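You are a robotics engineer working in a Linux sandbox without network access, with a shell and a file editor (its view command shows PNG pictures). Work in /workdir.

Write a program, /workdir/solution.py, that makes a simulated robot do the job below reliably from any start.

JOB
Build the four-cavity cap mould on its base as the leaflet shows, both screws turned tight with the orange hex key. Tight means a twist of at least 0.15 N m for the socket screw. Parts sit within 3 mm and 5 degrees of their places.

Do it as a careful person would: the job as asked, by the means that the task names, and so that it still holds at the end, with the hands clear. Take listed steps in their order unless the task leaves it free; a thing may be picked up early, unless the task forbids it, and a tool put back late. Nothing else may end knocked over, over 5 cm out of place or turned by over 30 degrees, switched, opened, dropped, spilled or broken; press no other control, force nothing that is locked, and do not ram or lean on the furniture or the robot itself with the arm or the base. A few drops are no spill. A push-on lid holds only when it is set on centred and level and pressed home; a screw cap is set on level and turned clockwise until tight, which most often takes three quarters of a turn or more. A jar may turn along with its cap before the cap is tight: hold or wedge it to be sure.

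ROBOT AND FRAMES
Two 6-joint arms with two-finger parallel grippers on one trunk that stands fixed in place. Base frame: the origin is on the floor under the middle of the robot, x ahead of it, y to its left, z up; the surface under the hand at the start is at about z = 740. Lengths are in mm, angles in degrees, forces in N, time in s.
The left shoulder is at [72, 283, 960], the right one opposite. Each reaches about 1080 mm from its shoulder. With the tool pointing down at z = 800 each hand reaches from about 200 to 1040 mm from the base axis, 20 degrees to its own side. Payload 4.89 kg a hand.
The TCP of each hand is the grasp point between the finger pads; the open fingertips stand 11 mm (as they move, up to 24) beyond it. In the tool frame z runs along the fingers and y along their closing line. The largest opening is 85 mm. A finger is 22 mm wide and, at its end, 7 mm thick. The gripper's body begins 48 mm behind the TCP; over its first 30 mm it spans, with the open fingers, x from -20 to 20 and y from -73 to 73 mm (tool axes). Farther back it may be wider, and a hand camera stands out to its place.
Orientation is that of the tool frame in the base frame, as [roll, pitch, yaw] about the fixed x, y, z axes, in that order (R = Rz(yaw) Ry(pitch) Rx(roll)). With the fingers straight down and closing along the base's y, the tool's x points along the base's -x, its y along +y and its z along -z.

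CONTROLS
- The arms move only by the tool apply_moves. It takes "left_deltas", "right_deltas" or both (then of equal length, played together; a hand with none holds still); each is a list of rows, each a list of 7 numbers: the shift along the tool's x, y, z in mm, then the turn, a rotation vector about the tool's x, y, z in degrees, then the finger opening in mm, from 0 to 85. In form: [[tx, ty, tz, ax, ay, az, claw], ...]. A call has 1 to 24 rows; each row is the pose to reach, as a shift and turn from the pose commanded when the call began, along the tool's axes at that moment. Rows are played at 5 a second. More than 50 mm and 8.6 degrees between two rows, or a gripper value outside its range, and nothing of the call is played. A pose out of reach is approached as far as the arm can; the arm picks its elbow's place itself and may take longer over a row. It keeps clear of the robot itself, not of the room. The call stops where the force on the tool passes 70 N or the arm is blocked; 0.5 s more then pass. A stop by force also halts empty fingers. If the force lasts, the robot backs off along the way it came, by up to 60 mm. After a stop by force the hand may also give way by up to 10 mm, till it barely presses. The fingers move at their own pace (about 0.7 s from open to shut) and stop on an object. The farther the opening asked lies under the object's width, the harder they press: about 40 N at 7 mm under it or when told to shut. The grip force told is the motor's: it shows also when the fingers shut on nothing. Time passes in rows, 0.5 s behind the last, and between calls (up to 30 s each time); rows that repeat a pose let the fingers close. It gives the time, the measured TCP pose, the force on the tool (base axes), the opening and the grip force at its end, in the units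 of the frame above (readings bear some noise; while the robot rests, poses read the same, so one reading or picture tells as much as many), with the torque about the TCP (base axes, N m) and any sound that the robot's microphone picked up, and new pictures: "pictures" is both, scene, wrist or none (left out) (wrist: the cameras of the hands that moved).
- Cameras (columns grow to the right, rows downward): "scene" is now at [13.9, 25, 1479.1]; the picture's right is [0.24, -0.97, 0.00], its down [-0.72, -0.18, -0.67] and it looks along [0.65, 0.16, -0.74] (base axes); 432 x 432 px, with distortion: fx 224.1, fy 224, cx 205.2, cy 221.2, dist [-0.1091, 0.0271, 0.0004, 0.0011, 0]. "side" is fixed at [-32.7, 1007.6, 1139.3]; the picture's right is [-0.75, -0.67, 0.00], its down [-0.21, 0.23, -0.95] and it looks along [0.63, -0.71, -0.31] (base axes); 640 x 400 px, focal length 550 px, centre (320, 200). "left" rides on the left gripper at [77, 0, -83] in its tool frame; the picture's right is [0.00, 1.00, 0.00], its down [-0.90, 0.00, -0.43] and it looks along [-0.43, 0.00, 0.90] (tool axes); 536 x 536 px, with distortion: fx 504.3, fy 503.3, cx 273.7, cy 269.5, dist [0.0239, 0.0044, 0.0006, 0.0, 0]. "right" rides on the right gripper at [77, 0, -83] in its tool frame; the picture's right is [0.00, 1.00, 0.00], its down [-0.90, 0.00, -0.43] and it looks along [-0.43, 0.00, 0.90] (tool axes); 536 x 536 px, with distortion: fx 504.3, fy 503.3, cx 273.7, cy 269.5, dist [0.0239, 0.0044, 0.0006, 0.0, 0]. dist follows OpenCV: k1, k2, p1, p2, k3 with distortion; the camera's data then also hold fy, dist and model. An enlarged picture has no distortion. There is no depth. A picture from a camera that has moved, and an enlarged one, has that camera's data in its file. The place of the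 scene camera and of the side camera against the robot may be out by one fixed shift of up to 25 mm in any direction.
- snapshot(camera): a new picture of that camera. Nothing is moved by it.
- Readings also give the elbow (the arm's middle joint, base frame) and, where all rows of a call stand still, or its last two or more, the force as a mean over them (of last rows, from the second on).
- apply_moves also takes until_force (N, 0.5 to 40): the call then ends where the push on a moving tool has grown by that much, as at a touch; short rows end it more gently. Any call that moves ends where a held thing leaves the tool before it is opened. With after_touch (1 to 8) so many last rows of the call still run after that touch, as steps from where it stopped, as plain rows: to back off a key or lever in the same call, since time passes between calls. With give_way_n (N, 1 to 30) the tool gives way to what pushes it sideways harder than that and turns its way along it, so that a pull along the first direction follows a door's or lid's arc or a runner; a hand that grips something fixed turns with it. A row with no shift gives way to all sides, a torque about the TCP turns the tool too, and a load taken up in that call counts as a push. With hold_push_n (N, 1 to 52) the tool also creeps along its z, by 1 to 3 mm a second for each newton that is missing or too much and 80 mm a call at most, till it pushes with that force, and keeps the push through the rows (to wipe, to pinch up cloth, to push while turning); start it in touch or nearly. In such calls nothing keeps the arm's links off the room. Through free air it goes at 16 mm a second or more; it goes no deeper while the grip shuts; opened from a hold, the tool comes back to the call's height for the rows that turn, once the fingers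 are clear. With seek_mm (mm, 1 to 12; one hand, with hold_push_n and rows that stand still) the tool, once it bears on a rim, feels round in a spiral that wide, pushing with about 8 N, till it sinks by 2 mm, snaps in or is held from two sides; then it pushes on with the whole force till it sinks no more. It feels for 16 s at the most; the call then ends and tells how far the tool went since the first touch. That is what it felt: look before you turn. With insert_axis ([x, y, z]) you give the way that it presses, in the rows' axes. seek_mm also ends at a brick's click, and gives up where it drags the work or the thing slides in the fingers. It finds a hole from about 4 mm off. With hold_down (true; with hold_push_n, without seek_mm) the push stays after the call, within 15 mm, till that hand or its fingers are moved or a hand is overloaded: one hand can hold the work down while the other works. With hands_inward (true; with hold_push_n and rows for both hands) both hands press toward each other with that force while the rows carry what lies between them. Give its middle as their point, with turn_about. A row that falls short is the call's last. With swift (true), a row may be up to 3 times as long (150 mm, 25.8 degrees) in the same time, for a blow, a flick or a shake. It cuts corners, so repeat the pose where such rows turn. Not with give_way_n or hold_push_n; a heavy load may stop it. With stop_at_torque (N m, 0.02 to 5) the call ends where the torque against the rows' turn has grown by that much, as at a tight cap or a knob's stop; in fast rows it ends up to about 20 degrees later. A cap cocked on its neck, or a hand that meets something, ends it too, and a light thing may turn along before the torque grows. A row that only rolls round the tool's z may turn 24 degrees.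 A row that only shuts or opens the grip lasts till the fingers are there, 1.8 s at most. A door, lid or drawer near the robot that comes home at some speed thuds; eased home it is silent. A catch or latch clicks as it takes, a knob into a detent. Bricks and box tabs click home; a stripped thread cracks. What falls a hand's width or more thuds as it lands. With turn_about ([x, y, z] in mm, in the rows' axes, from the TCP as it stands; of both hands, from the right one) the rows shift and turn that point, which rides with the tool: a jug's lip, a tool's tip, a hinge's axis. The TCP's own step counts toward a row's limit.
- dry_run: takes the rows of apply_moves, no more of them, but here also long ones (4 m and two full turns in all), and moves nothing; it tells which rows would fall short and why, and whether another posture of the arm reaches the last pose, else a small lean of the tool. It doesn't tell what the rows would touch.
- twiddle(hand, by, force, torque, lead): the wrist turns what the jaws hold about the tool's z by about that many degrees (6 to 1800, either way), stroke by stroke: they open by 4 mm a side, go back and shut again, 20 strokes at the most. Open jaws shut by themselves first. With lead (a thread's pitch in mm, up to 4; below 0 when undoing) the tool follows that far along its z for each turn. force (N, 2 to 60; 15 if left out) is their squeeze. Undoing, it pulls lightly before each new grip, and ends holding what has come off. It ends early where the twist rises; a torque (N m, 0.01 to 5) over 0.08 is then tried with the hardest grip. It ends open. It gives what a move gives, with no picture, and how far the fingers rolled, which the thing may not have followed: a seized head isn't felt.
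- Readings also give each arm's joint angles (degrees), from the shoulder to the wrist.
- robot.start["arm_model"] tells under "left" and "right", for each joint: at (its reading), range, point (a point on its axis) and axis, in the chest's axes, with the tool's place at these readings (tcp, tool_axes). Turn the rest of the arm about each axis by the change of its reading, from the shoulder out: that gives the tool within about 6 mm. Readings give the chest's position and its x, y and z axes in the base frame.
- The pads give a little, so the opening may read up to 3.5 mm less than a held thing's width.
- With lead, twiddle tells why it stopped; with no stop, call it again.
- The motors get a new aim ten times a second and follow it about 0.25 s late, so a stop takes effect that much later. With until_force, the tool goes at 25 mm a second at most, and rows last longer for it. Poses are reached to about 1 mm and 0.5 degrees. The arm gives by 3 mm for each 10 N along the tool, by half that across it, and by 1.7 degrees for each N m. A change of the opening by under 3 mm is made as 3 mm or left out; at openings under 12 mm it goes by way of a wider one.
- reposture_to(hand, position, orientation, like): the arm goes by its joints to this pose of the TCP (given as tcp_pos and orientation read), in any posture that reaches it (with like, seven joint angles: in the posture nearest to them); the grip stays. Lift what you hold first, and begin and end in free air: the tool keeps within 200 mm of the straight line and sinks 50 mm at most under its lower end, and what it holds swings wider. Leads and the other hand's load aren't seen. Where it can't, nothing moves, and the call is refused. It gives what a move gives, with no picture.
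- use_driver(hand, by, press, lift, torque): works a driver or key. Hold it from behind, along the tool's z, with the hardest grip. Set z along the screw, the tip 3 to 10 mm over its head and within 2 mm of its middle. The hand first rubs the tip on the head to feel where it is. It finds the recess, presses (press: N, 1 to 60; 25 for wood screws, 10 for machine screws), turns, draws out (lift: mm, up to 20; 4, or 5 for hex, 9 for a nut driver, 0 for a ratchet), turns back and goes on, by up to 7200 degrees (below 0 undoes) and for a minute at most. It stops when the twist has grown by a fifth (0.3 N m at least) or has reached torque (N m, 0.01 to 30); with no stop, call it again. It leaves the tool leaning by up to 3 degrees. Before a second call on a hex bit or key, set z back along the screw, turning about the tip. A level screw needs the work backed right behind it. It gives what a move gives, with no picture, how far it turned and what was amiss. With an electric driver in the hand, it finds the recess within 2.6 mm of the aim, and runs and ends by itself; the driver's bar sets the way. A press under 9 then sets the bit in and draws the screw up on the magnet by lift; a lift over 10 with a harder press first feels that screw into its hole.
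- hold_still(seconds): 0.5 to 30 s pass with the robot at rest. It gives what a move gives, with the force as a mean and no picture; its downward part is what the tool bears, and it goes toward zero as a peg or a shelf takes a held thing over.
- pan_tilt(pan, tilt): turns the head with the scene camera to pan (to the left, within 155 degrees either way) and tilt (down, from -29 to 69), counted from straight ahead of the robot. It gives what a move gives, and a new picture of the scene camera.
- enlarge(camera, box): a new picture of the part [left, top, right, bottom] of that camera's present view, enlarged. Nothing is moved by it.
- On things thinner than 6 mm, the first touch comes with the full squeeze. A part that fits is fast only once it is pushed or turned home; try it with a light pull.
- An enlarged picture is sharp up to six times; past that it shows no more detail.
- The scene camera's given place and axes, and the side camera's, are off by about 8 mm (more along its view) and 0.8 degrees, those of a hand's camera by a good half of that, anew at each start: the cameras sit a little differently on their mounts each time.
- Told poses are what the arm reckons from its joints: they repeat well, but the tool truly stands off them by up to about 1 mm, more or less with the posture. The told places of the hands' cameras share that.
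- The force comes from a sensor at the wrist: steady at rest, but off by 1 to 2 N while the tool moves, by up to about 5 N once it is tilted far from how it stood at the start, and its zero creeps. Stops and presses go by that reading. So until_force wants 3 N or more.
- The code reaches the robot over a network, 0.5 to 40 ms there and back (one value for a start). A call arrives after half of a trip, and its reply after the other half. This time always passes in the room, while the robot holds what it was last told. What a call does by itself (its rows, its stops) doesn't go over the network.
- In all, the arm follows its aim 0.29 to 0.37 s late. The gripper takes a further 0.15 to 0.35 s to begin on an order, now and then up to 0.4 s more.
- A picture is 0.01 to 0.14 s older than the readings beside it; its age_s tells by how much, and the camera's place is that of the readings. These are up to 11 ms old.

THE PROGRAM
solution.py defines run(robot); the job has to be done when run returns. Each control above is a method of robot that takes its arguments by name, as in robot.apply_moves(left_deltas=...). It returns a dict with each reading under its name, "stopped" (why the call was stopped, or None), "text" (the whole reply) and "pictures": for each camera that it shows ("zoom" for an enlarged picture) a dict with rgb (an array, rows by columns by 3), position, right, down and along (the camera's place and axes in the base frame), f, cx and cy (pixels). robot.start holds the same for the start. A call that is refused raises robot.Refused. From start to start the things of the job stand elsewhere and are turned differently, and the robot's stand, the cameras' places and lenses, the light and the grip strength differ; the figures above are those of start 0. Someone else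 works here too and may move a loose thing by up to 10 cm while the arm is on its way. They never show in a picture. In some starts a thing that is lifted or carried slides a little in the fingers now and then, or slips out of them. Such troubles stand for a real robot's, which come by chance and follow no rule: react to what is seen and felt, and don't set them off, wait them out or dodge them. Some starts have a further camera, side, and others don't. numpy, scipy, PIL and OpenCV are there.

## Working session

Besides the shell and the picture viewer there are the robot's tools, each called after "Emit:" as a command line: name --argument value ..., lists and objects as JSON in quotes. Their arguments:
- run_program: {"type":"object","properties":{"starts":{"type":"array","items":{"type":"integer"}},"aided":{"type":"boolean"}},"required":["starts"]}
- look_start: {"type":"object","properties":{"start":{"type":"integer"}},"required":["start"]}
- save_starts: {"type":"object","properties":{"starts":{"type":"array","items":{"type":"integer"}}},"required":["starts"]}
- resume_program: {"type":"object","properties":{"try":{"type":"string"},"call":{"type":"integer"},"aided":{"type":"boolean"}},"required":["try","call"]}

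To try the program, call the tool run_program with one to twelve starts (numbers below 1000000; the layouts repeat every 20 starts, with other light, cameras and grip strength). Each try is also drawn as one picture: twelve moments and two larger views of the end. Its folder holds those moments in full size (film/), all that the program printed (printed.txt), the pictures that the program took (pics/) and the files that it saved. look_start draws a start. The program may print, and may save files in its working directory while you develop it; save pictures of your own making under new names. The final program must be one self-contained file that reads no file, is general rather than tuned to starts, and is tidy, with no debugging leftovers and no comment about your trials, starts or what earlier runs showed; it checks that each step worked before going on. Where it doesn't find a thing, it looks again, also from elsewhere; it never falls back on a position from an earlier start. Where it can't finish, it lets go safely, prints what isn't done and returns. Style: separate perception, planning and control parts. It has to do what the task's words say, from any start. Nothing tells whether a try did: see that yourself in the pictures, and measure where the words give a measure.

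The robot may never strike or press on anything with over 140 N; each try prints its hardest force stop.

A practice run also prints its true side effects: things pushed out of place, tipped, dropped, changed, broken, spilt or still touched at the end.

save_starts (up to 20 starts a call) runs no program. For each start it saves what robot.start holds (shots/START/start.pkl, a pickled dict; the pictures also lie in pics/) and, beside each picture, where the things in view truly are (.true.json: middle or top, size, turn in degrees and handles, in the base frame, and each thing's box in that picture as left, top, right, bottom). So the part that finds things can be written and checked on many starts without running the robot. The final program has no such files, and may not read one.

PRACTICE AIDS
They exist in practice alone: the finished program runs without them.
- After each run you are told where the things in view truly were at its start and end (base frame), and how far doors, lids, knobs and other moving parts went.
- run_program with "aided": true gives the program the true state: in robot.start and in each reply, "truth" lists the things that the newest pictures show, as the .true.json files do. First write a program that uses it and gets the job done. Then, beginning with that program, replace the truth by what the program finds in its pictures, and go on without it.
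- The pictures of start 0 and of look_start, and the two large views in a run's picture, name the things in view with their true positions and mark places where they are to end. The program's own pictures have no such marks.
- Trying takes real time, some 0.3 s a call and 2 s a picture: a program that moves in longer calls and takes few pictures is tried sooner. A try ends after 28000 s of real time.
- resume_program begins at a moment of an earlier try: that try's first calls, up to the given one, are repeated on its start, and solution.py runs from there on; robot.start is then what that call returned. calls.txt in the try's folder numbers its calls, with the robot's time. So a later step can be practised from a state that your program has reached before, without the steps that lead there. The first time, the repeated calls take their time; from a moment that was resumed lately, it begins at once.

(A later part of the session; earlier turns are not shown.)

```bash
cd /workdir && cat src/40_planning.py src/50_control.py
```

```text
# ======================================================================================
# Planning
# ======================================================================================

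ROW_SHIFT, ROW_TURN = 42.0, 8.0  # the longest step between two poses of a path
STROKE = 300.0  # of the key; its flats then stand as before
JOINT_RANGES = np.array([[-170, 170], [-95, 112], [-180, 180], [12, 164], [-66, 273], [-170, 170], [-175, 175]])


class Mishap(Exception):
    """A step did not work out."""


@dataclass(frozen=True)
class Posture:
    """One arm with its wrist folded one way. Flipped, it reaches nearer to its own axis."""

    side: str
    flipped: bool = False

    @property
    def outward(self):
        return 1.0 if self.side == "left" else -1.0

    @property
    def root(self):
        return np.array([60.0, 420.0 * self.outward, 960.0])

    def wrist(self, tool):
        """The azimuth of the arm's plane and the end of the forearm."""
        centre = apply(tool, [0, 0, -242.0])
        spread = max(length((centre - self.root)[:2]), 134.0)
        azimuth = bearing(centre - self.root) + self.outward * np.degrees(np.arcsin(134.0 / spread))
        link = unit(np.cross(tool[:3, 2], turn(z=azimuth)[:3, 1])) * (-1 if self.flipped else 1)
        return azimuth, link, centre - 100.0 * link

    def housings(self, tool):
        """The middles of the two wrist joints next to the forearm."""
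        azimuth, _, forearm_end = self.wrist(tool)
        return forearm_end, forearm_end + 127.0 * self.outward * turn(z=azimuth)[:3, 1]

    def joints(self, tool):
        azimuth, link, forearm_end = self.wrist(tool)
        ahead, across = turn(z=azimuth)[:3, :2].T
        x, z = (forearm_end - self.root) @ ahead, (forearm_end - self.root)[2]
        elbow = np.arccos(np.clip((x * x + z * z - 425**2 - 392**2) / (2 * 425 * 392), -1, 1))
        shoulder = np.arctan2(x, z) - np.arctan2(392 * np.sin(elbow), 425 + 392 * np.cos(elbow))
        pitch = np.degrees(shoulder + elbow + np.arctan2(link[2], link @ ahead))
        yaw = np.degrees(np.arccos(self.outward * tool[:3, 2] @ across)) * (-1 if self.flipped else 1)
        roll = self.outward * bearing(-link @ tool[:3, :2])
        return np.array([-self.outward * azimuth, np.degrees(shoulder), 0.0, np.degrees(elbow),
                         wrap(pitch - 104) + 104, wrap(180 - yaw), roll])

    def slack(self, tool):
        """How many degrees the joint nearest to its end has left; below 0 the pose is out of reach."""
        joints = self.joints(tool)
        return min((joints - JOINT_RANGES[:, 0]).min(), (JOINT_RANGES[:, 1] - joints).min())

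    def heading_for(self, position, roll):
        """The heading at which the last joint reads roll, the tool pointing down."""
        return self.wrist(tool_down(position, 0))[0] + self.outward * roll + (180 if self.flipped else 0)

    def above(self, pose):
        return tool_down(pose[:3, 3] + 30 * UP, self.heading_for(pose[:3, 3], 0.0))

    def around(self, radius, azimuth, height, roll=0.0):
        """A pose so far from the arm's axis and so many degrees to its own side."""
        position = [*(self.root + radius * turn(z=self.outward * azimuth)[:3, 0])[:2], height]
        return tool_down(position, self.heading_for(position, roll))

    def sweep(self, start, goal):
        """A path round the arm's axis, the hand turning the way that its last joint allows."""
        ends = []
        for tool in (start, goal):
            lean, heading = lean_and_heading(tool)
            offset = tool[:3, 3] - self.root
            usual = self.wrist(tool)[0] + self.outward * self.joints(tool)[6] + (180 if self.flipped else 0)
            ends.append([length(offset[:2]), bearing(offset), offset[2], usual + wrap(heading - usual), *lean])
        change = np.abs(np.subtract(*ends))
        arc = np.radians(change[1]) * max(ends[0][0], ends[1][0])
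        rows = int(1 + max(length([change[0], arc, change[2]]) / ROW_SHIFT, (change[3] + length(change[4:])) / ROW_TURN))
        return [shift(*self.root + apply(turn(z=angle), [radius, 0, z])) @ turn(*lean) @ tool_down([0, 0, 0], heading)
                for radius, angle, z, heading, *lean in np.linspace(*ends, rows + 1)]


POSTURES = {Posture("left"): 0.0, Posture("right"): 1.5, Posture("left", True): 12.0, Posture("right", True): 13.0}


def straight(start, goal, row_shift=ROW_SHIFT):
    """The poses after the start on the straight way to the goal."""
    step = step_of(inverse(start) @ goal)
    rows = int(1 + max(length(step[:3]) / row_shift, length(step[3:]) / ROW_TURN))
    return [start @ motion(step * share) for share in np.arange(1, rows + 1) / rows]


class Hand:
    """The room that a hand takes up, with what it holds: balls in the tool frame."""

    def __init__(self, posture, opening, held=None):
        self.posture = posture
        sections = np.concatenate([finger_sections(opening, side) for side in (-1, 1)], axis=1)
        points = [sections.reshape(-1, 3), ((sections[1:] + sections[:-1]) / 2).reshape(-1, 3)]
        if held:
            points.append(apply(held.pose, held.shape.edges(1000 * UP)[::3, 0]))
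        points = np.vstack(points)
        body = [[80, 0, -98, 30], [0, -10, -110, 38], [0, 10, -110, 38], [0, 0, -150, 42], [0, 0, -195, 45], [0, 0, -242, 60]]
        self.balls = np.vstack([np.c_[points, np.zeros(len(points))], body])
        self.radii = np.r_[self.balls[:, 3], 55, 55]

    def centres(self, tools):
        return np.array([np.vstack([apply(tool, self.balls[:, :3]), *self.posture.housings(tool)]) for tool in tools])

    def room(self, tools, things, horizon=30.0):
        """The least gap to the things over all these poses of the tool."""
        centres = self.centres(tools)
        return min([horizon] + [(thing.distance(centres, horizon + 60) - self.radii).min() for thing in things])

    def lowest(self, tools):
        return (self.centres(tools)[..., 2] - self.radii).min()

    def slack(self, tools):
        """The least slack of the joints; a centimetre of room from the resting arm counts as a degree."""
        resting_arm = Thing(PARKED_ARM, shift(195, -400 * self.posture.outward, 960))
        return min([self.room(tools, [resting_arm], 300) / 10] + [self.posture.slack(tool) for tool in tools])


@dataclass
class Grasp:
    posture: Posture
    hold: np.ndarray  # the pose of the thing in the tool frame
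    spin: float  # of the hand about the thing's own axis
    opening: float
    cost: float

    def tool(self, pose):
        return pose @ turn(z=self.spin) @ inverse(self.hold)


def usual_holds(shape):
    """Poses of an upright thing in the tool frame: the plain one, then those for tight corners."""
    if shape.round:
        variants = [(0, 0), (4, 0), (-4, 0), (0, 12), (0, -12), (0, 24), (0, -24)]
    elif shape is KEY:  # leaning a little, so that the camera sees the tip past the handle
        variants = [(0, -8), (-6, -5), (-12, -3)]
    else:
        variants = [(0, 0), (15, 0), (-15, 0)]
    return [inverse(shift(offset, 0, shape.grip_level + 0.19 * abs(tilt)) @ turn(y=180 + tilt)
                    @ shift(z=-fingertips(shape.grip_width))) for offset, tilt in variants]


def holds_for(thing, table):
    """For a toppled thing the hand best leans toward its top, to lean less when it stands it up."""
    if thing.upright:
        return usual_holds(thing.shape)
    shape, holds = thing.shape, []
    height = apply(thing.pose, shape.waist)[2] - table
    for lean, camera_side in [(30, 0), (40, 0), (18, 0), *product((0, -20), (0, 180))]:
        depth = min(12.0, (height - 1.2 - 6 * np.sin(np.radians(abs(lean)))) / np.cos(np.radians(lean)))
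        holds.append(inverse(shift(*shape.waist) @ turn(y=180 + thing.tilt - lean) @ shift(x=-5 * np.sign(lean))
                             @ turn(z=camera_side) @ shift(z=depth - fingertips(shape.grip_width))))
    return holds


def view_pose(target, heading, tilt, distance):
    """The tool pose from which the hand's camera has the target in the middle of its picture."""
    tool = tool_down([0, 0, 0], heading, tilt)
    return shift(*np.subtract(target, apply(tool @ CAMERA, [0, 0, distance]))) @ tool


def calibration_poses(posture, target, things):
    """Close views of a target from all round, the hand upright and leaning by turns."""
    hand, poses = Hand(posture, WIDE_OPEN), []
    for roll, tilt in ((135, 22), (67, 0), (0, 22), (-67, 0), (-135, 22)):
        trials = [view_pose(target, posture.heading_for(target, roll), tilt, distance) for distance in range(190, 400, 30)]
        poses += [tool for tool in trials if posture.slack(tool) > 4 and hand.room([tool], things, 40) >= 40][:1]
    return poses


def overview_poses(hand, target, things):
    """Two views of the table around a target, from different sides."""
    poses = []
    for rolls in ((60, 120, 0), (-60, -120)):
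        trials = [view_pose(target, hand.posture.heading_for(target, roll), 15, distance)
                  for distance in (330, 400, 270) for roll in rolls]
        poses += [tool for tool in trials if hand.slack([tool]) > 3 and hand.room([tool], things, 50) >= 50][:1]
    return poses


def lookout(hand, above, things):
    """A pose beside the one above a seat, from which the camera sees past a small held part."""
    tool = above @ shift(x=-20)
    while hand.room([tool], things) < 12:
        tool = raised(tool, 10)
    return tool


def pin_lookout(hand, above, target, things):
    """The pose nearest to the one above a seat from which the camera sees a target beside a held plate."""
    tools = []
    for depth, aside, row in product((140, 170, 210, 260), (-0.43, 0.43), (-0.3, -0.1, 0.05)):
        tools.append(shift(*target - apply(above @ CAMERA, depth * np.array([aside, row, 1]))) @ above)
    return min(tools, key=lambda tool: length((tool - above)[:3, 3])
               + 1000 * (hand.room([tool], things) < 22 or hand.slack([tool]) < 2))


def stroke_start(posture, spot):
    """An upright key at a spot, turned as far back as the hand has to be before a stroke."""
    return level(spot, posture.heading_for(spot, STROKE / 2 * posture.outward))


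def can_stroke(posture, head):
    start, grip = stroke_start(posture, head), inverse(usual_holds(KEY)[0])
    tools = [start @ level(height * UP, -angle) @ grip for angle in np.linspace(0, STROKE, 11) for height in (0, 30)]
    return Hand(posture, KEY.grip_width).slack(tools) > 1


def key_before(spot, hold, height):
    """The pose of an upright key, its tip so high, at which the camera sees the tip against a spot."""
    ray = spot[:3, :3] @ apply(inverse(hold), CAMERA[:3, 3])
    return shift(*ray * height / ray[2]) @ spot


def survey_poses(side, table, round_number):
    """High views of one half of the table; each further round looks from between the earlier ones."""
    spots = ([(620, -60), (330, -60), (360, -320), (620, -320)] if side == "right"
             else [(360, 620), (620, 600), (620, 260), (330, 260)])
    dx, dy, heading = [(0, 0, 0), (60, -110, 30), (90, 110, -30)][round_number % 3]
    return [view_pose([x + dx, y + dy, table], heading, 12 if x > 500 else 25, 515) for x, y in spots]


class Bench:
    """What is known of the table and of the things on it, and the ways of a hand among them."""

    def __init__(self):
        self.table = 740.0
        self.groups, self.lost = [], whole_kit()  # what a hand holds is in neither
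        self.mould, self.holder = [next(group for group in self.lost if group[0].shape is shape)
                                   for shape in (BASE, HOLDER)]
        self.bare = np.zeros((0, 2))  # spots of the table with bare wood all around
        self.seated = {}  # the thing that was put in each seat
        self.refused = []  # (posture, goal) of the moves that could not be made

    @property
    def things(self):
        return members(self.groups)

    def loose(self, shape):
        return [thing for thing in self.things if thing.shape is shape and thing not in self.mould]

    def besides(self, *things):
        return [other for other in self.things if other not in things]

    def group_of(self, thing):
        return next(group for group in self.groups if thing in group)

    def take(self, thing):
        self.group_of(thing).remove(thing)
        self.groups = [group for group in self.groups if group]

    def add(self, thing, group):
        group.append(thing)
        if group not in self.groups:
            self.groups.append(group)

    def lose(self, group):
        if group in self.groups:
            self.groups.remove(group)
            self.lost.append(group)

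    def update(self, views):
        """Gives up the things in whose place the views show bare wood, and looks for all that are lost."""
        for group in list(self.groups):
            if group[0].shape is not LEAFLET and any(
                    view.camera.calibrated and view.shows(group[0].top[None])[0]
                    and colour_share(view, group[0], WOOD) > 0.6 for view in views):
                self.lose(group)
        found = discover(views, self.lost, self.table, self.things)
        self.groups, self.lost = self.groups + found, [group for group in self.lost if group not in found]

    def top_plate(self):
        return [thing for thing in self.mould if not thing.shape.round][-1]

    def pins(self):
        """The two outermost parts that the next plate goes over."""
        pins = sorted((thing for thing in self.mould if thing.shape in (CORE, PILLAR)),
                      key=lambda thing: thing.top @ self.mould[0].pose[:3, 0])
        return pins[0], pins[-1]

    def vacated(self):
        return [seat for seat, thing in self.seated.items() if thing not in self.mould]

    def seat_pose(self, seat):
        if seat.shape.round:
            pose = self.top_plate().pose @ shift(x=seat.x)
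            return level([*pose[:2, 3], self.table + seat.level], bearing(pose[:2, 0]))
        first, last = (pin.top[:2] for pin in self.pins())
        return level([*(first + last) / 2, self.table + seat.level], bearing(last - first))

    def tight_head(self, screw):
        """The top of a screw once it is tight."""
        base = self.mould[0].pose
        holes = [base @ shift(x, 0, BASE.height + RETAINER.height + SCREW_HEAD) for x in SCREW_XS]
        return min(holes, key=lambda hole: apart(hole, screw.pose))[:3, 3]

    def ledge(self, screw):
        """A spot on the bare top of the base, beside a screw."""
        return self.tight_head(screw) + self.mould[0].pose[:3, :3] @ [0, 42, -RETAINER.height - SCREW_HEAD]

    def map_wood(self, views):
        plan = Plan(views, self.table, 5.0)
        reach = 5.0 * cv2.distanceTransform(np.uint8(plan.share(WOOD) > 0.4), cv2.DIST_L2, 5)
        self.bare = plan.points[::6, ::6, :2][reach[::6, ::6] > 35]

    def free_places(self, thing, near):
        """The thing at spots of the table with room for it and the fingers, the nearest first."""
        outline = apply(thing.pose, thing.shape.edges(1000 * UP)[::4, 0])
        spots = sorted(self.bare, key=lambda spot: length(spot - near[:2]))
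        for spot, yaw in product(spots, [0] if thing.shape.round and thing.upright else range(0, 360, 24)):
            pose = level([*spot, self.table], yaw)
            points = apply(pose, outline)
            if (length(points[:, None, :2] - self.bare).min(1).max() < 45
                    and all(other.distance(points, 22).min() >= 22 for other in self.things)):
                yield Thing(thing.shape, pose @ thing.pose)

    def resting_place(self, posture, held, near, takers):
        """Where and how to set a held part down, upright if the hold allows, for one of the takers."""
        for stance in [np.eye(4)] + held.shape.toppled[:1]:
            resting = Thing(held.shape, stance)
            for thing in self.free_places(resting, near) if abs(180 - held.tilt - resting.tilt) < 70 else []:
                placings = self.grasps(posture, thing, [held.pose])
                if placings and any(self.grasps(taker, thing, holds_for(thing, self.table)[:1]) for taker in takers):
                    return thing.pose, placings[0]
        raise Mishap(f"there is no free spot for the {held.shape.name}")

    def route(self, hand, start, goal):
        """Up, across well above the table and clear of all things, and down; None if there is no way."""
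        unplaced = [thing.shape.height + 20 for thing in members(self.lost)]
        for height in min(start[2, 3], goal[2, 3]) + np.arange(0, 400, 15):
            across = hand.posture.sweep(*[raised(tool, max(0, height - tool[2, 3])) for tool in (start, goal)])
            if (hand.lowest(across) >= self.table + max([65, *unplaced])
                    and hand.room(across, self.things) >= 22 and hand.slack(across) > 0):
                up = straight(start, across[0]) if height > start[2, 3] else []
                down = straight(across[-1], goal) if height > goal[2, 3] else []
                return up + across[1:] + down
        return None

    def grasps(self, posture, thing, holds, roll=0.0):
        """The ways for this arm to have its fingers round a thing, coming from above; the best first."""
        others, found = self.besides(thing), []
        for rank, (hold, gap) in enumerate(product(holds, (16, 8))):
            opening = thing.shape.grip_width + gap
            hand = Hand(posture, opening)
            for spin in range(0, 360, 15 if thing.shape.round else 180):
                grasp = Grasp(posture, hold, spin, opening, POSTURES[posture] + rank / 2)
                tool = grasp.tool(thing.pose)
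                slack = hand.slack([tool, raised(tool, 100 if posture.flipped else 170)])
                last_joint = posture.joints(tool)[6]
                if slack < 1.5 or abs(last_joint) > 163 or abs(tool[2, 1]) > 0.1 or hand.lowest([tool]) < self.table + 0.5:
                    continue
                room = hand.room([raised(tool, height) for height in (0, 15, 35, 60, 90)], others)
                if room > 0.8:
                    hidden = not unhidden(thing.top[None], apply(raised(tool, 60), CAMERA[:3, 3]), others)[0]
                    failures = sum(2 + tool[:3, 0] @ goal[:3, 0] for by, goal in self.refused
                                   if by == posture and apart(tool, goal) < 90)
                    grasp.cost += 20 / room + 15 / slack + 20 * hidden + 7 * failures + abs(last_joint - roll) / 100
                    found.append(grasp)
            if any(grasp.cost < POSTURES[posture] + rank / 2 + 5 for grasp in found):
                break
        return sorted(found, key=lambda grasp: grasp.cost)


# ======================================================================================
# Control
# ======================================================================================


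class Arm:
    """Moves one arm. Rows count from the pose last commanded, so that pose is kept track of."""

    def __init__(self, robot, side):
        self.robot, self.side, self.reading = robot, side, robot.start
        self.camera, self.claw = Camera(), WIDE_OPEN
        self.bias, self.looks = np.zeros(3), 0  # how the readings stand off the poses told with pictures
        self.first_view = self.look()
        self.commanded, self.agreements = self.pose, 1

    def read(self, name):
        return np.array(self.reading[f"{self.side}_{name}"], float)

    @property
    def pose(self):
        pose = shift(*self.read("tcp_pos") + self.bias)
        pose[:3, :3] = Rotation.from_euler("xyz", self.read("orientation"), degrees=True).as_matrix()
        return pose

    @property
    def posture(self):
        return Posture(self.side, bool(self.read("joint angles")[5] < 0))

    @property
    def opening(self):
        return float(self.read("grip_width"))

    def rows(self, poses):
        steps = np.array([step_of(inverse(self.commanded) @ pose) for pose in poses])
        for earlier, later in zip(steps[:, 3:], steps[1:, 3:]):
            if length(later - earlier) > 180:  # past half a turn
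                later -= 360 * unit(later)
        return {f"{self.side}_deltas": [[*step, float(self.claw)] for step in steps.tolist()]}

    def can_follow(self, path):
        sparse = path[::-1 - len(path) // 24][::-1]
        return "would fall short" not in self.robot.dry_run(**self.rows(sparse))["text"]

    def play(self, poses, **options):
        """One call through these poses. Tells whether the last of them was reached."""
        self.reading = self.robot.apply_moves(**self.rows(poses), **options)
        miss = step_of(inverse(poses[-1]) @ self.pose)
        on_track = length(miss[:3]) < 1.3 and length(miss[3:]) < 0.8 and not self.reading["stopped"]
        self.agreements = min(self.agreements + 1, 8) if on_track and "hold_push_n" not in options else 1
        self.commanded = poses[-1] @ motion(miss / self.agreements)
        return length(miss[:3]) < 6 and length(miss[3:]) < 3

    def follow(self, path, **options):
        """Along a path of any length, coming to rest at its end."""
        path = path + path[-1:]
        return all(self.play(path[first:first + 21], **options) for first in range(0, len(path), 21))

    def glide(self, goal, row_shift=25.0):
        return self.follow(straight(self.commanded, goal, row_shift))

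    def settle(self, goal):
        """Comes down onto a pose in steps, each making up for how far the joints lagged in the last."""
        for height in (8, 4, 0):
            self.glide(raised(goal, height) @ inverse(self.pose) @ self.commanded)

    def feel(self, goal, force, row_shift):
        """Straight toward a pose, until it is reached or something is touched."""
        path = straight(self.commanded, goal, max(row_shift, length(goal[:3, 3] - self.commanded[:3, 3]) / 23))
        self.play(path, until_force=force)

    def seek(self, radius, force, direction):
        """Pushes, and feels round for the hole."""
        axis = [float(value) for value in direction @ self.commanded[:3, :3]]
        self.play([self.commanded] * 4, hold_push_n=force, seek_mm=radius, insert_axis=axis)

    def set_claw(self, opening):
        self.claw = min(opening, WIDE_OPEN)
        self.play([self.commanded])

    def flip_wrist(self):
        """Changes to the other posture, the tool ending where it is."""
        like = Posture(self.side, not self.posture.flipped).joints(self.pose)
        self.reading = self.robot.reposture_to(hand=self.side, position=self.read("tcp_pos").tolist(),
                                               orientation=self.read("orientation").tolist(), like=like.tolist())
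        self.commanded, self.agreements = self.pose, 1

    def view_of(self, picture):
        view = View(picture, self.camera, self.opening)
        self.looks += 1
        self.bias = self.bias + (view.tool - self.pose)[:3, 3] / self.looks
        return view

    def look(self):
        return self.view_of(self.robot.snapshot(camera=self.side)["pictures"][self.side])

    def look_closer(self, point, radius):
        """An enlarged view of what lies around a point."""
        view = self.first_view
        point = apply(view.tool @ inverse(self.pose), point)
        half = np.clip(radius / view.pixel_size(point), 45, view.size.min() / 2)
        middle = np.clip(view.project(point), half, view.size - half)
        box = [int(value) for value in np.r_[middle - half, middle + half]]
        return self.view_of(self.robot.enlarge(camera=self.side, box=box)["pictures"]["zoom"])
```

```bash
cd /workdir && cat src/60_skills.py
```

```text
# ======================================================================================
# Skills: looking and handling, each step checked
# ======================================================================================

SEEN = 0.45  # the least edge support of a thing that counts as found
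PLAIN = 0.55  # the same for a thing against a clear background
GLIMPSED = 0.3  # the same for a thing that has been felt, too
HOME = 1.5  # how near to its level a part must come to count as seated
SIGHTING_HEIGHT = 40.0  # of the key's tip over the light face against which it is seen


class Worker:
    """Both arms, one working at a time, and what they know of the bench."""

    def __init__(self, robot):
        self.robot, self.bench = robot, Bench()
        self.arms = {side: Arm(robot, side) for side in ("left", "right")}
        self.arm = self.arms["left"]
        self.held = None  # a thing, its pose in the tool frame
        self.surveyed, self.rounds = [], 0

    # ---- getting about ----

    def hand(self):
        return Hand(self.arm.posture, self.arm.opening if self.held else self.arm.claw, self.held)

    def travel(self, goal, onward=()):
        """Goes to a pose from which the arm can also reach the onward ones, if need be first away from the trunk."""
        arm, route = self.arm, partial(self.bench.route, self.hand())
        for stops in ([], [shift(x=120) @ arm.commanded]):
            legs = [route(*ends) for ends in zip([arm.commanded, *stops], [*stops, goal])]
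            if all(legs) and arm.can_follow([*members(legs), *onward]):
                arrived = arm.follow(members(legs))
                self.check_grip()
                if arrived:
                    return
        self.bench.refused.append((arm.posture, goal))
        raise Mishap(f"the {arm.side} arm has no clear way")

    def glide(self, goal):
        arrived = self.arm.glide(goal)
        self.check_grip()
        if not arrived:
            raise Mishap(f"the {self.arm.side} arm fell short")

    def feel(self, goal, force, row_shift=2.0):
        self.arm.feel(goal, force, row_shift)
        self.check_grip()

    def check_grip(self):
        if self.held and (self.arm.opening < 4 or "left the tool" in str(self.arm.reading["stopped"])):
            thing, self.held = self.held, None
            self.bench.lost.append([thing])
            raise Mishap(f"the {thing.shape.name} slipped out of the fingers")

    def park(self):
        self.travel(self.arm.posture.around(400, 62, self.bench.table + 330))

    def use(self, posture):
        if posture.side != self.arm.side:
            self.park()
            self.arm = self.arms[posture.side]
        for radius, roll in product((330, 400), (90, -90)):
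            if self.arm.posture != posture:
                self.travel(self.arm.posture.around(radius, 10, self.bench.table + 200, roll))
                with suppress(self.robot.Refused):
                    self.arm.flip_wrist()
        if self.arm.posture != posture:
            raise Mishap("the wrist could not be flipped")

    # ---- finding things ----

    def views_from(self, tools):
        views = []
        for tool in tools:
            with suppress(Mishap):
                self.travel(tool)
                if not self.held and self.arm.claw < WIDE_OPEN:
                    self.arm.set_claw(WIDE_OPEN)
                views.append(self.arm.look())
        return views

    def survey(self):
        """Looks over the whole table with both hands, each time from other places."""
        views = []
        for side in sorted(self.arms, key=lambda side: side == self.arm.side):
            self.use(Posture(side))
            own_views = self.views_from(survey_poses(side, self.bench.table, self.rounds))
            if self.arm.camera.wood is None:
                self.arm.camera.learn_wood(own_views)
            views += own_views
        self.rounds += 1
        return views

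    def take_stock(self):
        for _ in range(3):
            if self.bench.lost:
                self.surveyed += self.survey()
                self.bench.update(self.surveyed)
        if self.bench.mould in self.bench.lost:
            raise Mishap("the mould base was not found")
        self.bench.map_wood(self.surveyed)
        for side in ("right", "left"):
            if not self.arms[side].camera.calibrated:
                self.use(Posture(side))
                self.calibrate()

    def calibrate(self):
        """Measures how the working hand's camera sits, by views of a large thing from all round."""
        bench, camera = self.bench, self.arm.camera
        choices = [calibration_poses(self.arm.posture, group[0].top, bench.things)
                   for group in (bench.mould, bench.holder) if group in bench.groups]
        views = [view for view in self.surveyed if view.camera is camera] + self.views_from(max(choices, key=len))
        landmarks = [group for group in bench.groups if group[0].shape is not LEAFLET]
        for group, move in zip(landmarks, calibrate(camera, views, [group[0] for group in landmarks])):
            move_things(group, move)
        bench.table = bench.mould[0].pose[2, 3]

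    def look_over(self, spot):
        """Looks at the table around a spot from two sides, and everywhere if something is still lost."""
        bench = self.bench
        if views := self.views_from(overview_poses(self.hand(), np.r_[spot[:2], bench.table], bench.things)):
            bench.update(views)
            self.note("update", [group[0].shape.name for group in bench.lost])
        if bench.lost:
            bench.update(self.survey())
            self.note("update", [group[0].shape.name for group in bench.lost])

    def obstacles(self, view, things):
        return self.bench.besides(*things) + (moved([self.held], view.tool) if self.held else [])

    def refit(self, view, group, reach):
        """Updates a group that stands on the table, or gives it up as lost."""
        fit = on_table(view, group, reach, self.obstacles(view, group))
        first = moved(group, fit.move)[0]
        self.note("refit", first.shape.name, fit)
        wrong_colour = first.shape.round and colour_share(view, first, first.shape.colour) < 0.3
        if fit.support < (SEEN if first.upright else GLIMPSED) or wrong_colour:
            self.bench.lose(group)
            raise Mishap(f"the {first.shape.name} is not where it was")
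        if len(group) == 1 or max(apart(fit.move @ end, end) for end in ends_of(first)) > 2.0:
            move_things(group, fit.move)
        if len(group) > 1:  # what rides on the first thing has play, so that one has the last word
            fit = on_table(view, group[:1], 1.0, self.obstacles(view, group[:1]))
            self.note("own", fit)
            if fit.count >= 60 and fit.support >= SEEN:
                move_things(group, fit.move)

    def trim(self, view, thing, leeway, least=SEEN):
        """Updates a thing that has a little play in its seat. Tells whether it was seen."""
        pivot = thing.pose @ shift(z=min(15.0, thing.shape.height))
        fit = Locator(view, [thing], pivot, leeway, self.obstacles(view, [thing])).best()
        self.note("trim", thing.shape.name, fit)
        if fit.support >= SEEN:
            move_things([thing], fit.move)
        return fit.support >= least

    def confirm(self, thing):
        """Updates a thing that is about to be picked up, and what carries it."""
        view, group = self.arm.look(), self.bench.group_of(thing)
        self.refit(view, group, 10.0)
        if thing is not group[0] and not self.trim(view, thing, PLAY_IN_HOLDER[thing.shape]):
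            raise Mishap(f"the {thing.shape.name} was not seen in the holder")

    def check_mould(self, view):
        bench = self.bench
        self.refit(view, bench.mould, 4.0)
        if bench.top_plate().shape is not BASE:
            self.trim(view, bench.top_plate(), [1.5, 1.5, 0, 0, 0, 0.6])

    def check_seated(self, thing):
        shape = thing.shape
        view = self.arm.look_closer(thing.top, shape.radius + 15) if shape.round else self.arm.look()
        if not self.trim(view, thing, [2, 2, 0, 0, 0, 0 if shape.round else 1], GLIMPSED):
            self.bench.take(thing)
            self.bench.lost.append([thing])
            raise Mishap(f"the {shape.name} is not seen in its place")

    def check_pins(self, above):
        """Measures the tops of the two parts over which the held plate has to go."""
        for pin in self.bench.pins():
            self.travel(pin_lookout(self.hand(), above, pin.top, self.bench.things))
            if not self.trim(self.arm.look_closer(pin.top, pin.shape.radius + 15), pin, [4, 4, 0, 0, 0, 0]):
                self.put_down()
                self.travel(raised(self.arm.posture.above(pin.pose), pin.shape.height + 40))
                self.check_mould(self.arm.look())
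                self.check_seated(pin)
                raise Mishap(f"the {pin.shape.name} was not seen beside the plate")

    def check_hold(self):
        """Measures how the held part sits in the fingers. Tells how far its foot has slid or swung."""
        held, shape = self.held, self.held.shape
        extent = np.hypot(shape.radius, shape.height / 2) + 14
        view = self.arm.look_closer(apply(self.arm.pose, held.middle), extent) if shape.round else self.arm.look()
        pivot, yaw = view.tool @ shift(*apply(held.pose, shape.waist)), 0 if shape.round else 1
        near, far = [Locator(view, moved([held], view.tool), pivot, leeway, self.bench.things, held=True).best()
                     for leeway in ([1.5, 1, 0.5, 1, 2, yaw], [8, 1, 10, 1, 32, yaw])]
        fit = far if far.support > near.support + 0.08 else near
        self.note("hold", shape.name, near, far, pivot=pivot)
        if fit.support < GLIMPSED:
            raise Mishap(f"the {shape.name} was not made out in the fingers")
        before, held.pose = ends_of(held), inverse(view.tool) @ fit.move @ view.tool @ held.pose
        return length(np.subtract(ends_of(held), before)[:, :3, 3]).max()

    # ---- picking up and setting down ----

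    def best_grasp(self, thing, postures):
        holds = holds_for(thing, self.bench.table)
        options = [grasp for posture in postures for grasp in self.bench.grasps(posture, thing, holds)[:1]]
        return min(options, default=None, key=lambda grasp: grasp.cost + (grasp.posture != self.arm.posture))

    def approach(self, thing, postures):
        """Brings the open fingers just above a thing, looking on the way. Gives the grasp."""
        shape = thing.shape
        clear = 6 + (shape.height - shape.grip_level if thing.upright else 2 * (thing.middle[2] - self.bench.table))
        for _ in range(3):
            grasp, expected = self.best_grasp(thing, postures), thing.pose
            if not grasp:
                raise Mishap(f"no hand can get at the {shape.name}")
            self.use(grasp.posture)
            self.arm.claw = grasp.opening
            self.travel(grasp.tool(raised(thing.pose, clear + (40 if shape.round else 60))), [grasp.tool(thing.pose)])
            self.confirm(thing)
            if apart(thing.pose, expected) < 6:
                expected = thing.pose
                self.feel(grasp.tool(thing.lifted(clear)), 6, 4.0)
                self.confirm(thing)
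                if apart(thing.pose, expected) < 3:
                    return grasp
        raise Mishap(f"the {shape.name} does not stay in its place")

    def pick(self, thing, postures):
        grasp, shape = self.approach(thing, postures), thing.shape
        tool = grasp.tool(thing.pose)
        self.feel(tool, 6, 4.0)
        if self.arm.pose[2, 3] > tool[2, 3] + 2.5:
            self.bench.refused.append((grasp.posture, tool))
            raise Mishap(f"the fingers met something beside the {shape.name}")
        self.arm.set_claw(0)
        if abs(self.arm.opening - shape.grip_width + 0.7) > 2.5:
            self.arm.set_claw(grasp.opening)
            raise Mishap(f"the fingers did not close on the {shape.name}")
        hold = inverse(self.arm.pose) @ thing.pose @ turn(z=grasp.spin)
        self.bench.take(thing)
        self.held = Thing(shape, shift(*(hold - grasp.hold)[:3, 3] * [1, 0, 1]) @ grasp.hold)
        self.glide(grasp.tool(thing.lifted(45)))

    def placings(self, posture, shape, hold, pose):
        options = self.bench.grasps(posture, Thing(shape, pose), [hold], self.arm.read("joint angles")[6])
        return sorted(options, key=lambda grasp: grasp.cost + 3 * (grasp.spin % 180 != 0))

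    def best_placing(self, pose):
        options = self.placings(self.arm.posture, self.held.shape, self.held.pose, pose)
        if not options:
            raise Mishap(f"the hand cannot bring the {self.held.shape.name} to its place")
        return options[0]

    def holding_at(self, pose, height=0.0):
        """The tool pose that has the held thing so high above a pose."""
        return raised(pose, height) @ inverse(self.held.pose)

    def height_over(self, pose):
        return (self.arm.pose @ self.held.pose)[2, 3] - pose[2, 3]

    def let_go(self, pose, opening, group):
        """Opens the fingers and rises clear. The thing joins a group on the bench."""
        thing, self.held = Thing(self.held.shape, pose), None
        self.bench.add(thing, group)
        self.arm.set_claw(opening)
        self.arm.glide(raised(self.arm.commanded, thing.shape.height - thing.shape.grip_level + 55))
        return thing

    def sink(self, pose, slide):
        """Feels down for as long as the held thing gets lower, setting it straight if it slides."""
        for force in (6, 8, 8, 8):
            gap = self.height_over(pose)
            self.feel(raised(self.arm.commanded, -max(gap, 0) - 3), force)
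            self.note("touch", self.height_over(pose), self.arm.read("force"), (self.arm.pose - self.holding_at(pose))[:2, 3])
            if abs(self.height_over(pose)) < HOME:
                break
            if slide() > 2.0:
                if moved([self.held], self.arm.pose)[0].tilt > 6:
                    raise Mishap(f"the {self.held.shape.name} has turned in the fingers")
                self.glide(self.holding_at(pose, self.height_over(pose) + 2))
            elif not HOME < self.height_over(pose) < gap - 0.5:
                break

    def push_in(self, pose, lead, slide, spare=0.0):
        """Lowers the held thing into its hole, or over its pins, to a pose or to so much below it."""
        shape = self.held.shape
        self.glide(self.holding_at(pose, max(self.height_over(pose), lead + 15)))
        self.arm.settle(self.holding_at(pose, lead + 7))
        try:
            if shape is not KEY and not shape.round:
                self.feel(raised(self.arm.commanded, -11), 4)
                if slide() > 2.0:
                    raise Mishap(f"the {shape.name} caught at one end")
            self.sink(pose, slide)
            for radius in (3, 4, 5):
                if self.height_over(pose) > HOME:
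                    self.arm.seek(radius, 15, -UP)
                    self.check_grip()
                    self.note("seek", self.height_over(pose), (self.arm.pose - self.holding_at(pose))[:2, 3])
                    self.sink(pose, slide)
            if not -2.5 - spare < (gap := self.height_over(pose)) < HOME:
                raise Mishap(f"the {shape.name} stopped {gap:.1f} mm from its level")
        except Mishap:
            self.glide(raised(self.arm.commanded, lead + 10))
            raise

    def press_home(self, thing):
        """Presses on a sleeve with both fingertips, one on each side of its bore."""
        arm, opening = self.arm, 2 * thing.shape.holes[0][1] + 2
        tool = shift(*thing.top - apply(arm.commanded, fingertips(opening) * UP)) @ arm.commanded
        arm.claw = opening
        self.glide(raised(tool, 20))
        self.feel(raised(tool, -4), 10)
        self.note("press", (arm.pose - tool)[2, 3])
        if (arm.pose - tool)[2, 3] > HOME:
            arm.seek(1.5, 15, -UP)
            self.note("press seek", (arm.pose - tool)[2, 3])
        gap = (arm.pose - tool)[2, 3]
        self.glide(raised(tool, 45))
        arm.set_claw(thing.shape.grip_width + 16)
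        return gap

    def set_aside(self, takers):
        """Sets the held part on a free spot of the table, where one of these postures can take it."""
        shape = self.held.shape
        pose, placing = self.bench.resting_place(self.arm.posture, self.held, self.arm.pose[:3, 3], takers)
        pose = pose @ turn(z=placing.spin)
        self.travel(self.holding_at(pose, 70))
        with suppress(Mishap):
            self.check_hold()
        self.glide(self.holding_at(pose, 55))
        self.feel(self.holding_at(pose, 12), 4, 4.0)
        if self.height_over(pose) > 15:
            raise Mishap(f"something lies where the {shape.name} was to be set down")
        self.feel(self.holding_at(pose, -4), 3, 1.0)
        return self.let_go(pose, placing.opening, [])

    def put_down(self):
        if self.held and self.held.shape is KEY:
            self.put_key_back()
        elif self.held:
            self.set_aside(POSTURES)

    # ---- fitting parts ----

    def nearest(self, shape):
        if not self.bench.loose(shape):
            raise Mishap(f"the {shape.name} was not found")
        return min(self.bench.loose(shape), key=lambda thing: apart(thing.pose, self.arm.pose))

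    def fetch(self, seat):
        """Picks up a loose part for the seat, upright and with an arm that can take it there."""
        shape, pose = seat.shape, raised(self.bench.seat_pose(seat), seat.proud)
        able = [posture for posture in POSTURES if self.placings(posture, shape, usual_holds(shape)[0], pose)]
        thing = self.nearest(shape)
        for _ in range(3):
            if not (thing.upright and self.best_grasp(thing, able)):
                self.pick(thing, POSTURES)
                thing = self.set_aside(able)
        self.pick(thing, able)

    def install(self, seat):
        bench, shape = self.bench, seat.shape
        if bench.seated.get(seat) in bench.mould:
            return
        if not self.held or self.held.shape is not shape:
            self.put_down()
            self.fetch(seat)
        placing = self.best_placing(raised(bench.seat_pose(seat), seat.proud))
        above = placing.tool(raised(bench.seat_pose(seat), seat.lead + 35))
        if shape.round:
            self.travel(lookout(self.hand(), above, bench.things), [raised(above, -seat.lead - 35)])
            self.check_mould(self.arm.look())
        else:
            self.check_pins(above)
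            self.travel(above, [raised(above, -seat.lead - 35)])
        self.check_hold()
        pose = bench.seat_pose(seat) @ turn(z=placing.spin)
        self.push_in(raised(pose, seat.proud), seat.lead - seat.proud, self.check_hold, seat.proud)
        thing = bench.seated[seat] = self.let_go(pose, placing.opening, bench.mould)
        if seat.proud:
            self.press_home(thing)
        self.check_seated(thing)

    # ---- the key ----

    def sight_key(self):
        """Measures in which direction the key's tip shows. Tells how far off it was thought to be."""
        held, before = self.held, self.held.pose
        for _ in range(2):
            view = self.arm.look_closer((self.arm.pose @ held.pose)[:3, 3], 25)
            tip = Thing(KEY_TIP, view.tool @ held.pose)
            near, far = [Locator(view, [tip], tip.pose, [*reach, 0, 0, 0, 0], held=True).best()
                         for reach in ((3, 3), (15, 5))]
            fit = far if far.support > near.support + 0.08 else near
            self.note("tip", near, far, pivot=tip.pose)
            if fit.support >= PLAIN:
                held.pose = inverse(view.tool) @ fit.move @ tip.pose
                return apart(held.pose, before)
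            self.check_hold()
        raise Mishap("the key's tip was not made out")

    def gauge_key(self, spot):
        """Finds how far off the sighted tip is, by touching a spot with it, and then how the key leans."""
        held = self.held
        self.glide(self.holding_at(spot, 25))
        self.feel(self.holding_at(spot, -10), 4)
        ray = (held.pose - CAMERA @ self.arm.camera.mount)[:3, 3]
        self.note("gauge", self.height_over(spot))
        held.pose = shift(*ray * self.height_over(spot) / (spot[:3, :3] @ held.pose[:3, :3].T @ -ray)[2]) @ held.pose
        self.glide(raised(self.arm.pose, SIGHTING_HEIGHT))
        view = self.arm.look()
        fit = Locator(view, moved([held], view.tool), view.tool @ held.pose, [0, 0, 0, 1, 10, 1], held=True).best()
        self.note("hold", fit, pivot=view.tool @ held.pose)
        held.pose = inverse(view.tool) @ fit.move @ view.tool @ held.pose
        self.note("key", step_of(turn(y=180) @ held.pose))

    def sighting_pose(self, spot):
        return self.holding_at(key_before(spot, self.held.pose, SIGHTING_HEIGHT))

    def stroke(self, head):
        """Sets the key on a screw and turns it clockwise, pressing. Tells whether the twist stopped it."""
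        self.glide(self.holding_at(head, SCREW_TRAVEL + 4))
        self.feel(self.holding_at(head, -SOCKET_DEPTH - 2), 4)
        self.note("key touch", self.height_over(head))
        for _ in range(2):
            start = shift(*-head[:3, 3]) @ self.arm.commanded
            self.arm.play([level(head[:3, 3], -share * STROKE / 2) @ start for share in np.arange(1, 19) / 18],
                          hold_push_n=8, stop_at_torque=2 * TIGHT_TORQUE)
            self.check_grip()
            if self.arm.reading["stopped"]:
                return "torque" in self.arm.reading["stopped"]
        return False

    def tighten(self, number):
        bench = self.bench
        screw = [thing for thing in bench.mould if thing.shape is SCREW][number]
        able = [posture for posture in POSTURES if can_stroke(posture, screw.top)]
        if not self.held or self.arm.posture not in able:
            self.put_down()
            self.pick(self.nearest(KEY), able)
        arm = self.arm
        self.travel(raised(self.sighting_pose(stroke_start(arm.posture, bench.ledge(screw))), 30))
        self.check_mould(arm.look())
        head, ledge = [stroke_start(arm.posture, spot) for spot in (bench.tight_head(screw), bench.ledge(screw))]
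        aims = [head, head] + [head @ shift(*apply(turn(z=angle), [0.9, 0, 0])) for angle in (0, 120, 240, 60, 180, 300)]
        in_doubt = True
        for _ in range(14):
            arm.follow(arm.posture.sweep(arm.commanded, self.sighting_pose(ledge)))
            self.check_grip()
            if self.sight_key() > 1.2 or in_doubt:
                self.gauge_key(ledge)
            if length((self.held.pose - usual_holds(KEY)[0])[:3, 3]) > 11:
                self.put_key_back()
                raise Mishap("the key has slid in the fingers")
            resisted = self.stroke(aims[0])
            short = self.height_over(head) + SOCKET_DEPTH
            self.note("stroke", short, resisted, arm.read("force"), arm.read("wrist_torque"))
            self.glide(raised(arm.pose, 28 - short))
            if resisted and abs(short) < HOME:
                screw.pose = raised(head, -SCREW.height)
                return
            missed = short > SCREW_TRAVEL
            in_doubt = missed or resisted or short < -HOME
            aims = aims[1:] + aims[:1] if missed else aims
        raise Mishap("the screw does not come tight")

    def put_key_back(self):
        bench, holder = self.bench, self.bench.holder[0]
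        if not self.held and self.nearest(KEY) in bench.holder:
            return
        placing = self.best_placing(holder.pose @ KEY_SLOT)
        middle = level(HOLDER.height * UP, 90 + placing.spin)
        self.travel(raised(self.sighting_pose(holder.pose @ middle), 20))
        self.refit(self.arm.look(), bench.holder, 6.0)
        with suppress(Mishap):
            self.sight_key()
        self.gauge_key(holder.pose @ middle)
        pose = holder.pose @ KEY_SLOT @ turn(z=placing.spin)
        self.push_in(pose, 29, lambda: 0.0)
        self.let_go(pose, placing.opening, bench.holder)

    def note(self, *values, **named):
        pass
```

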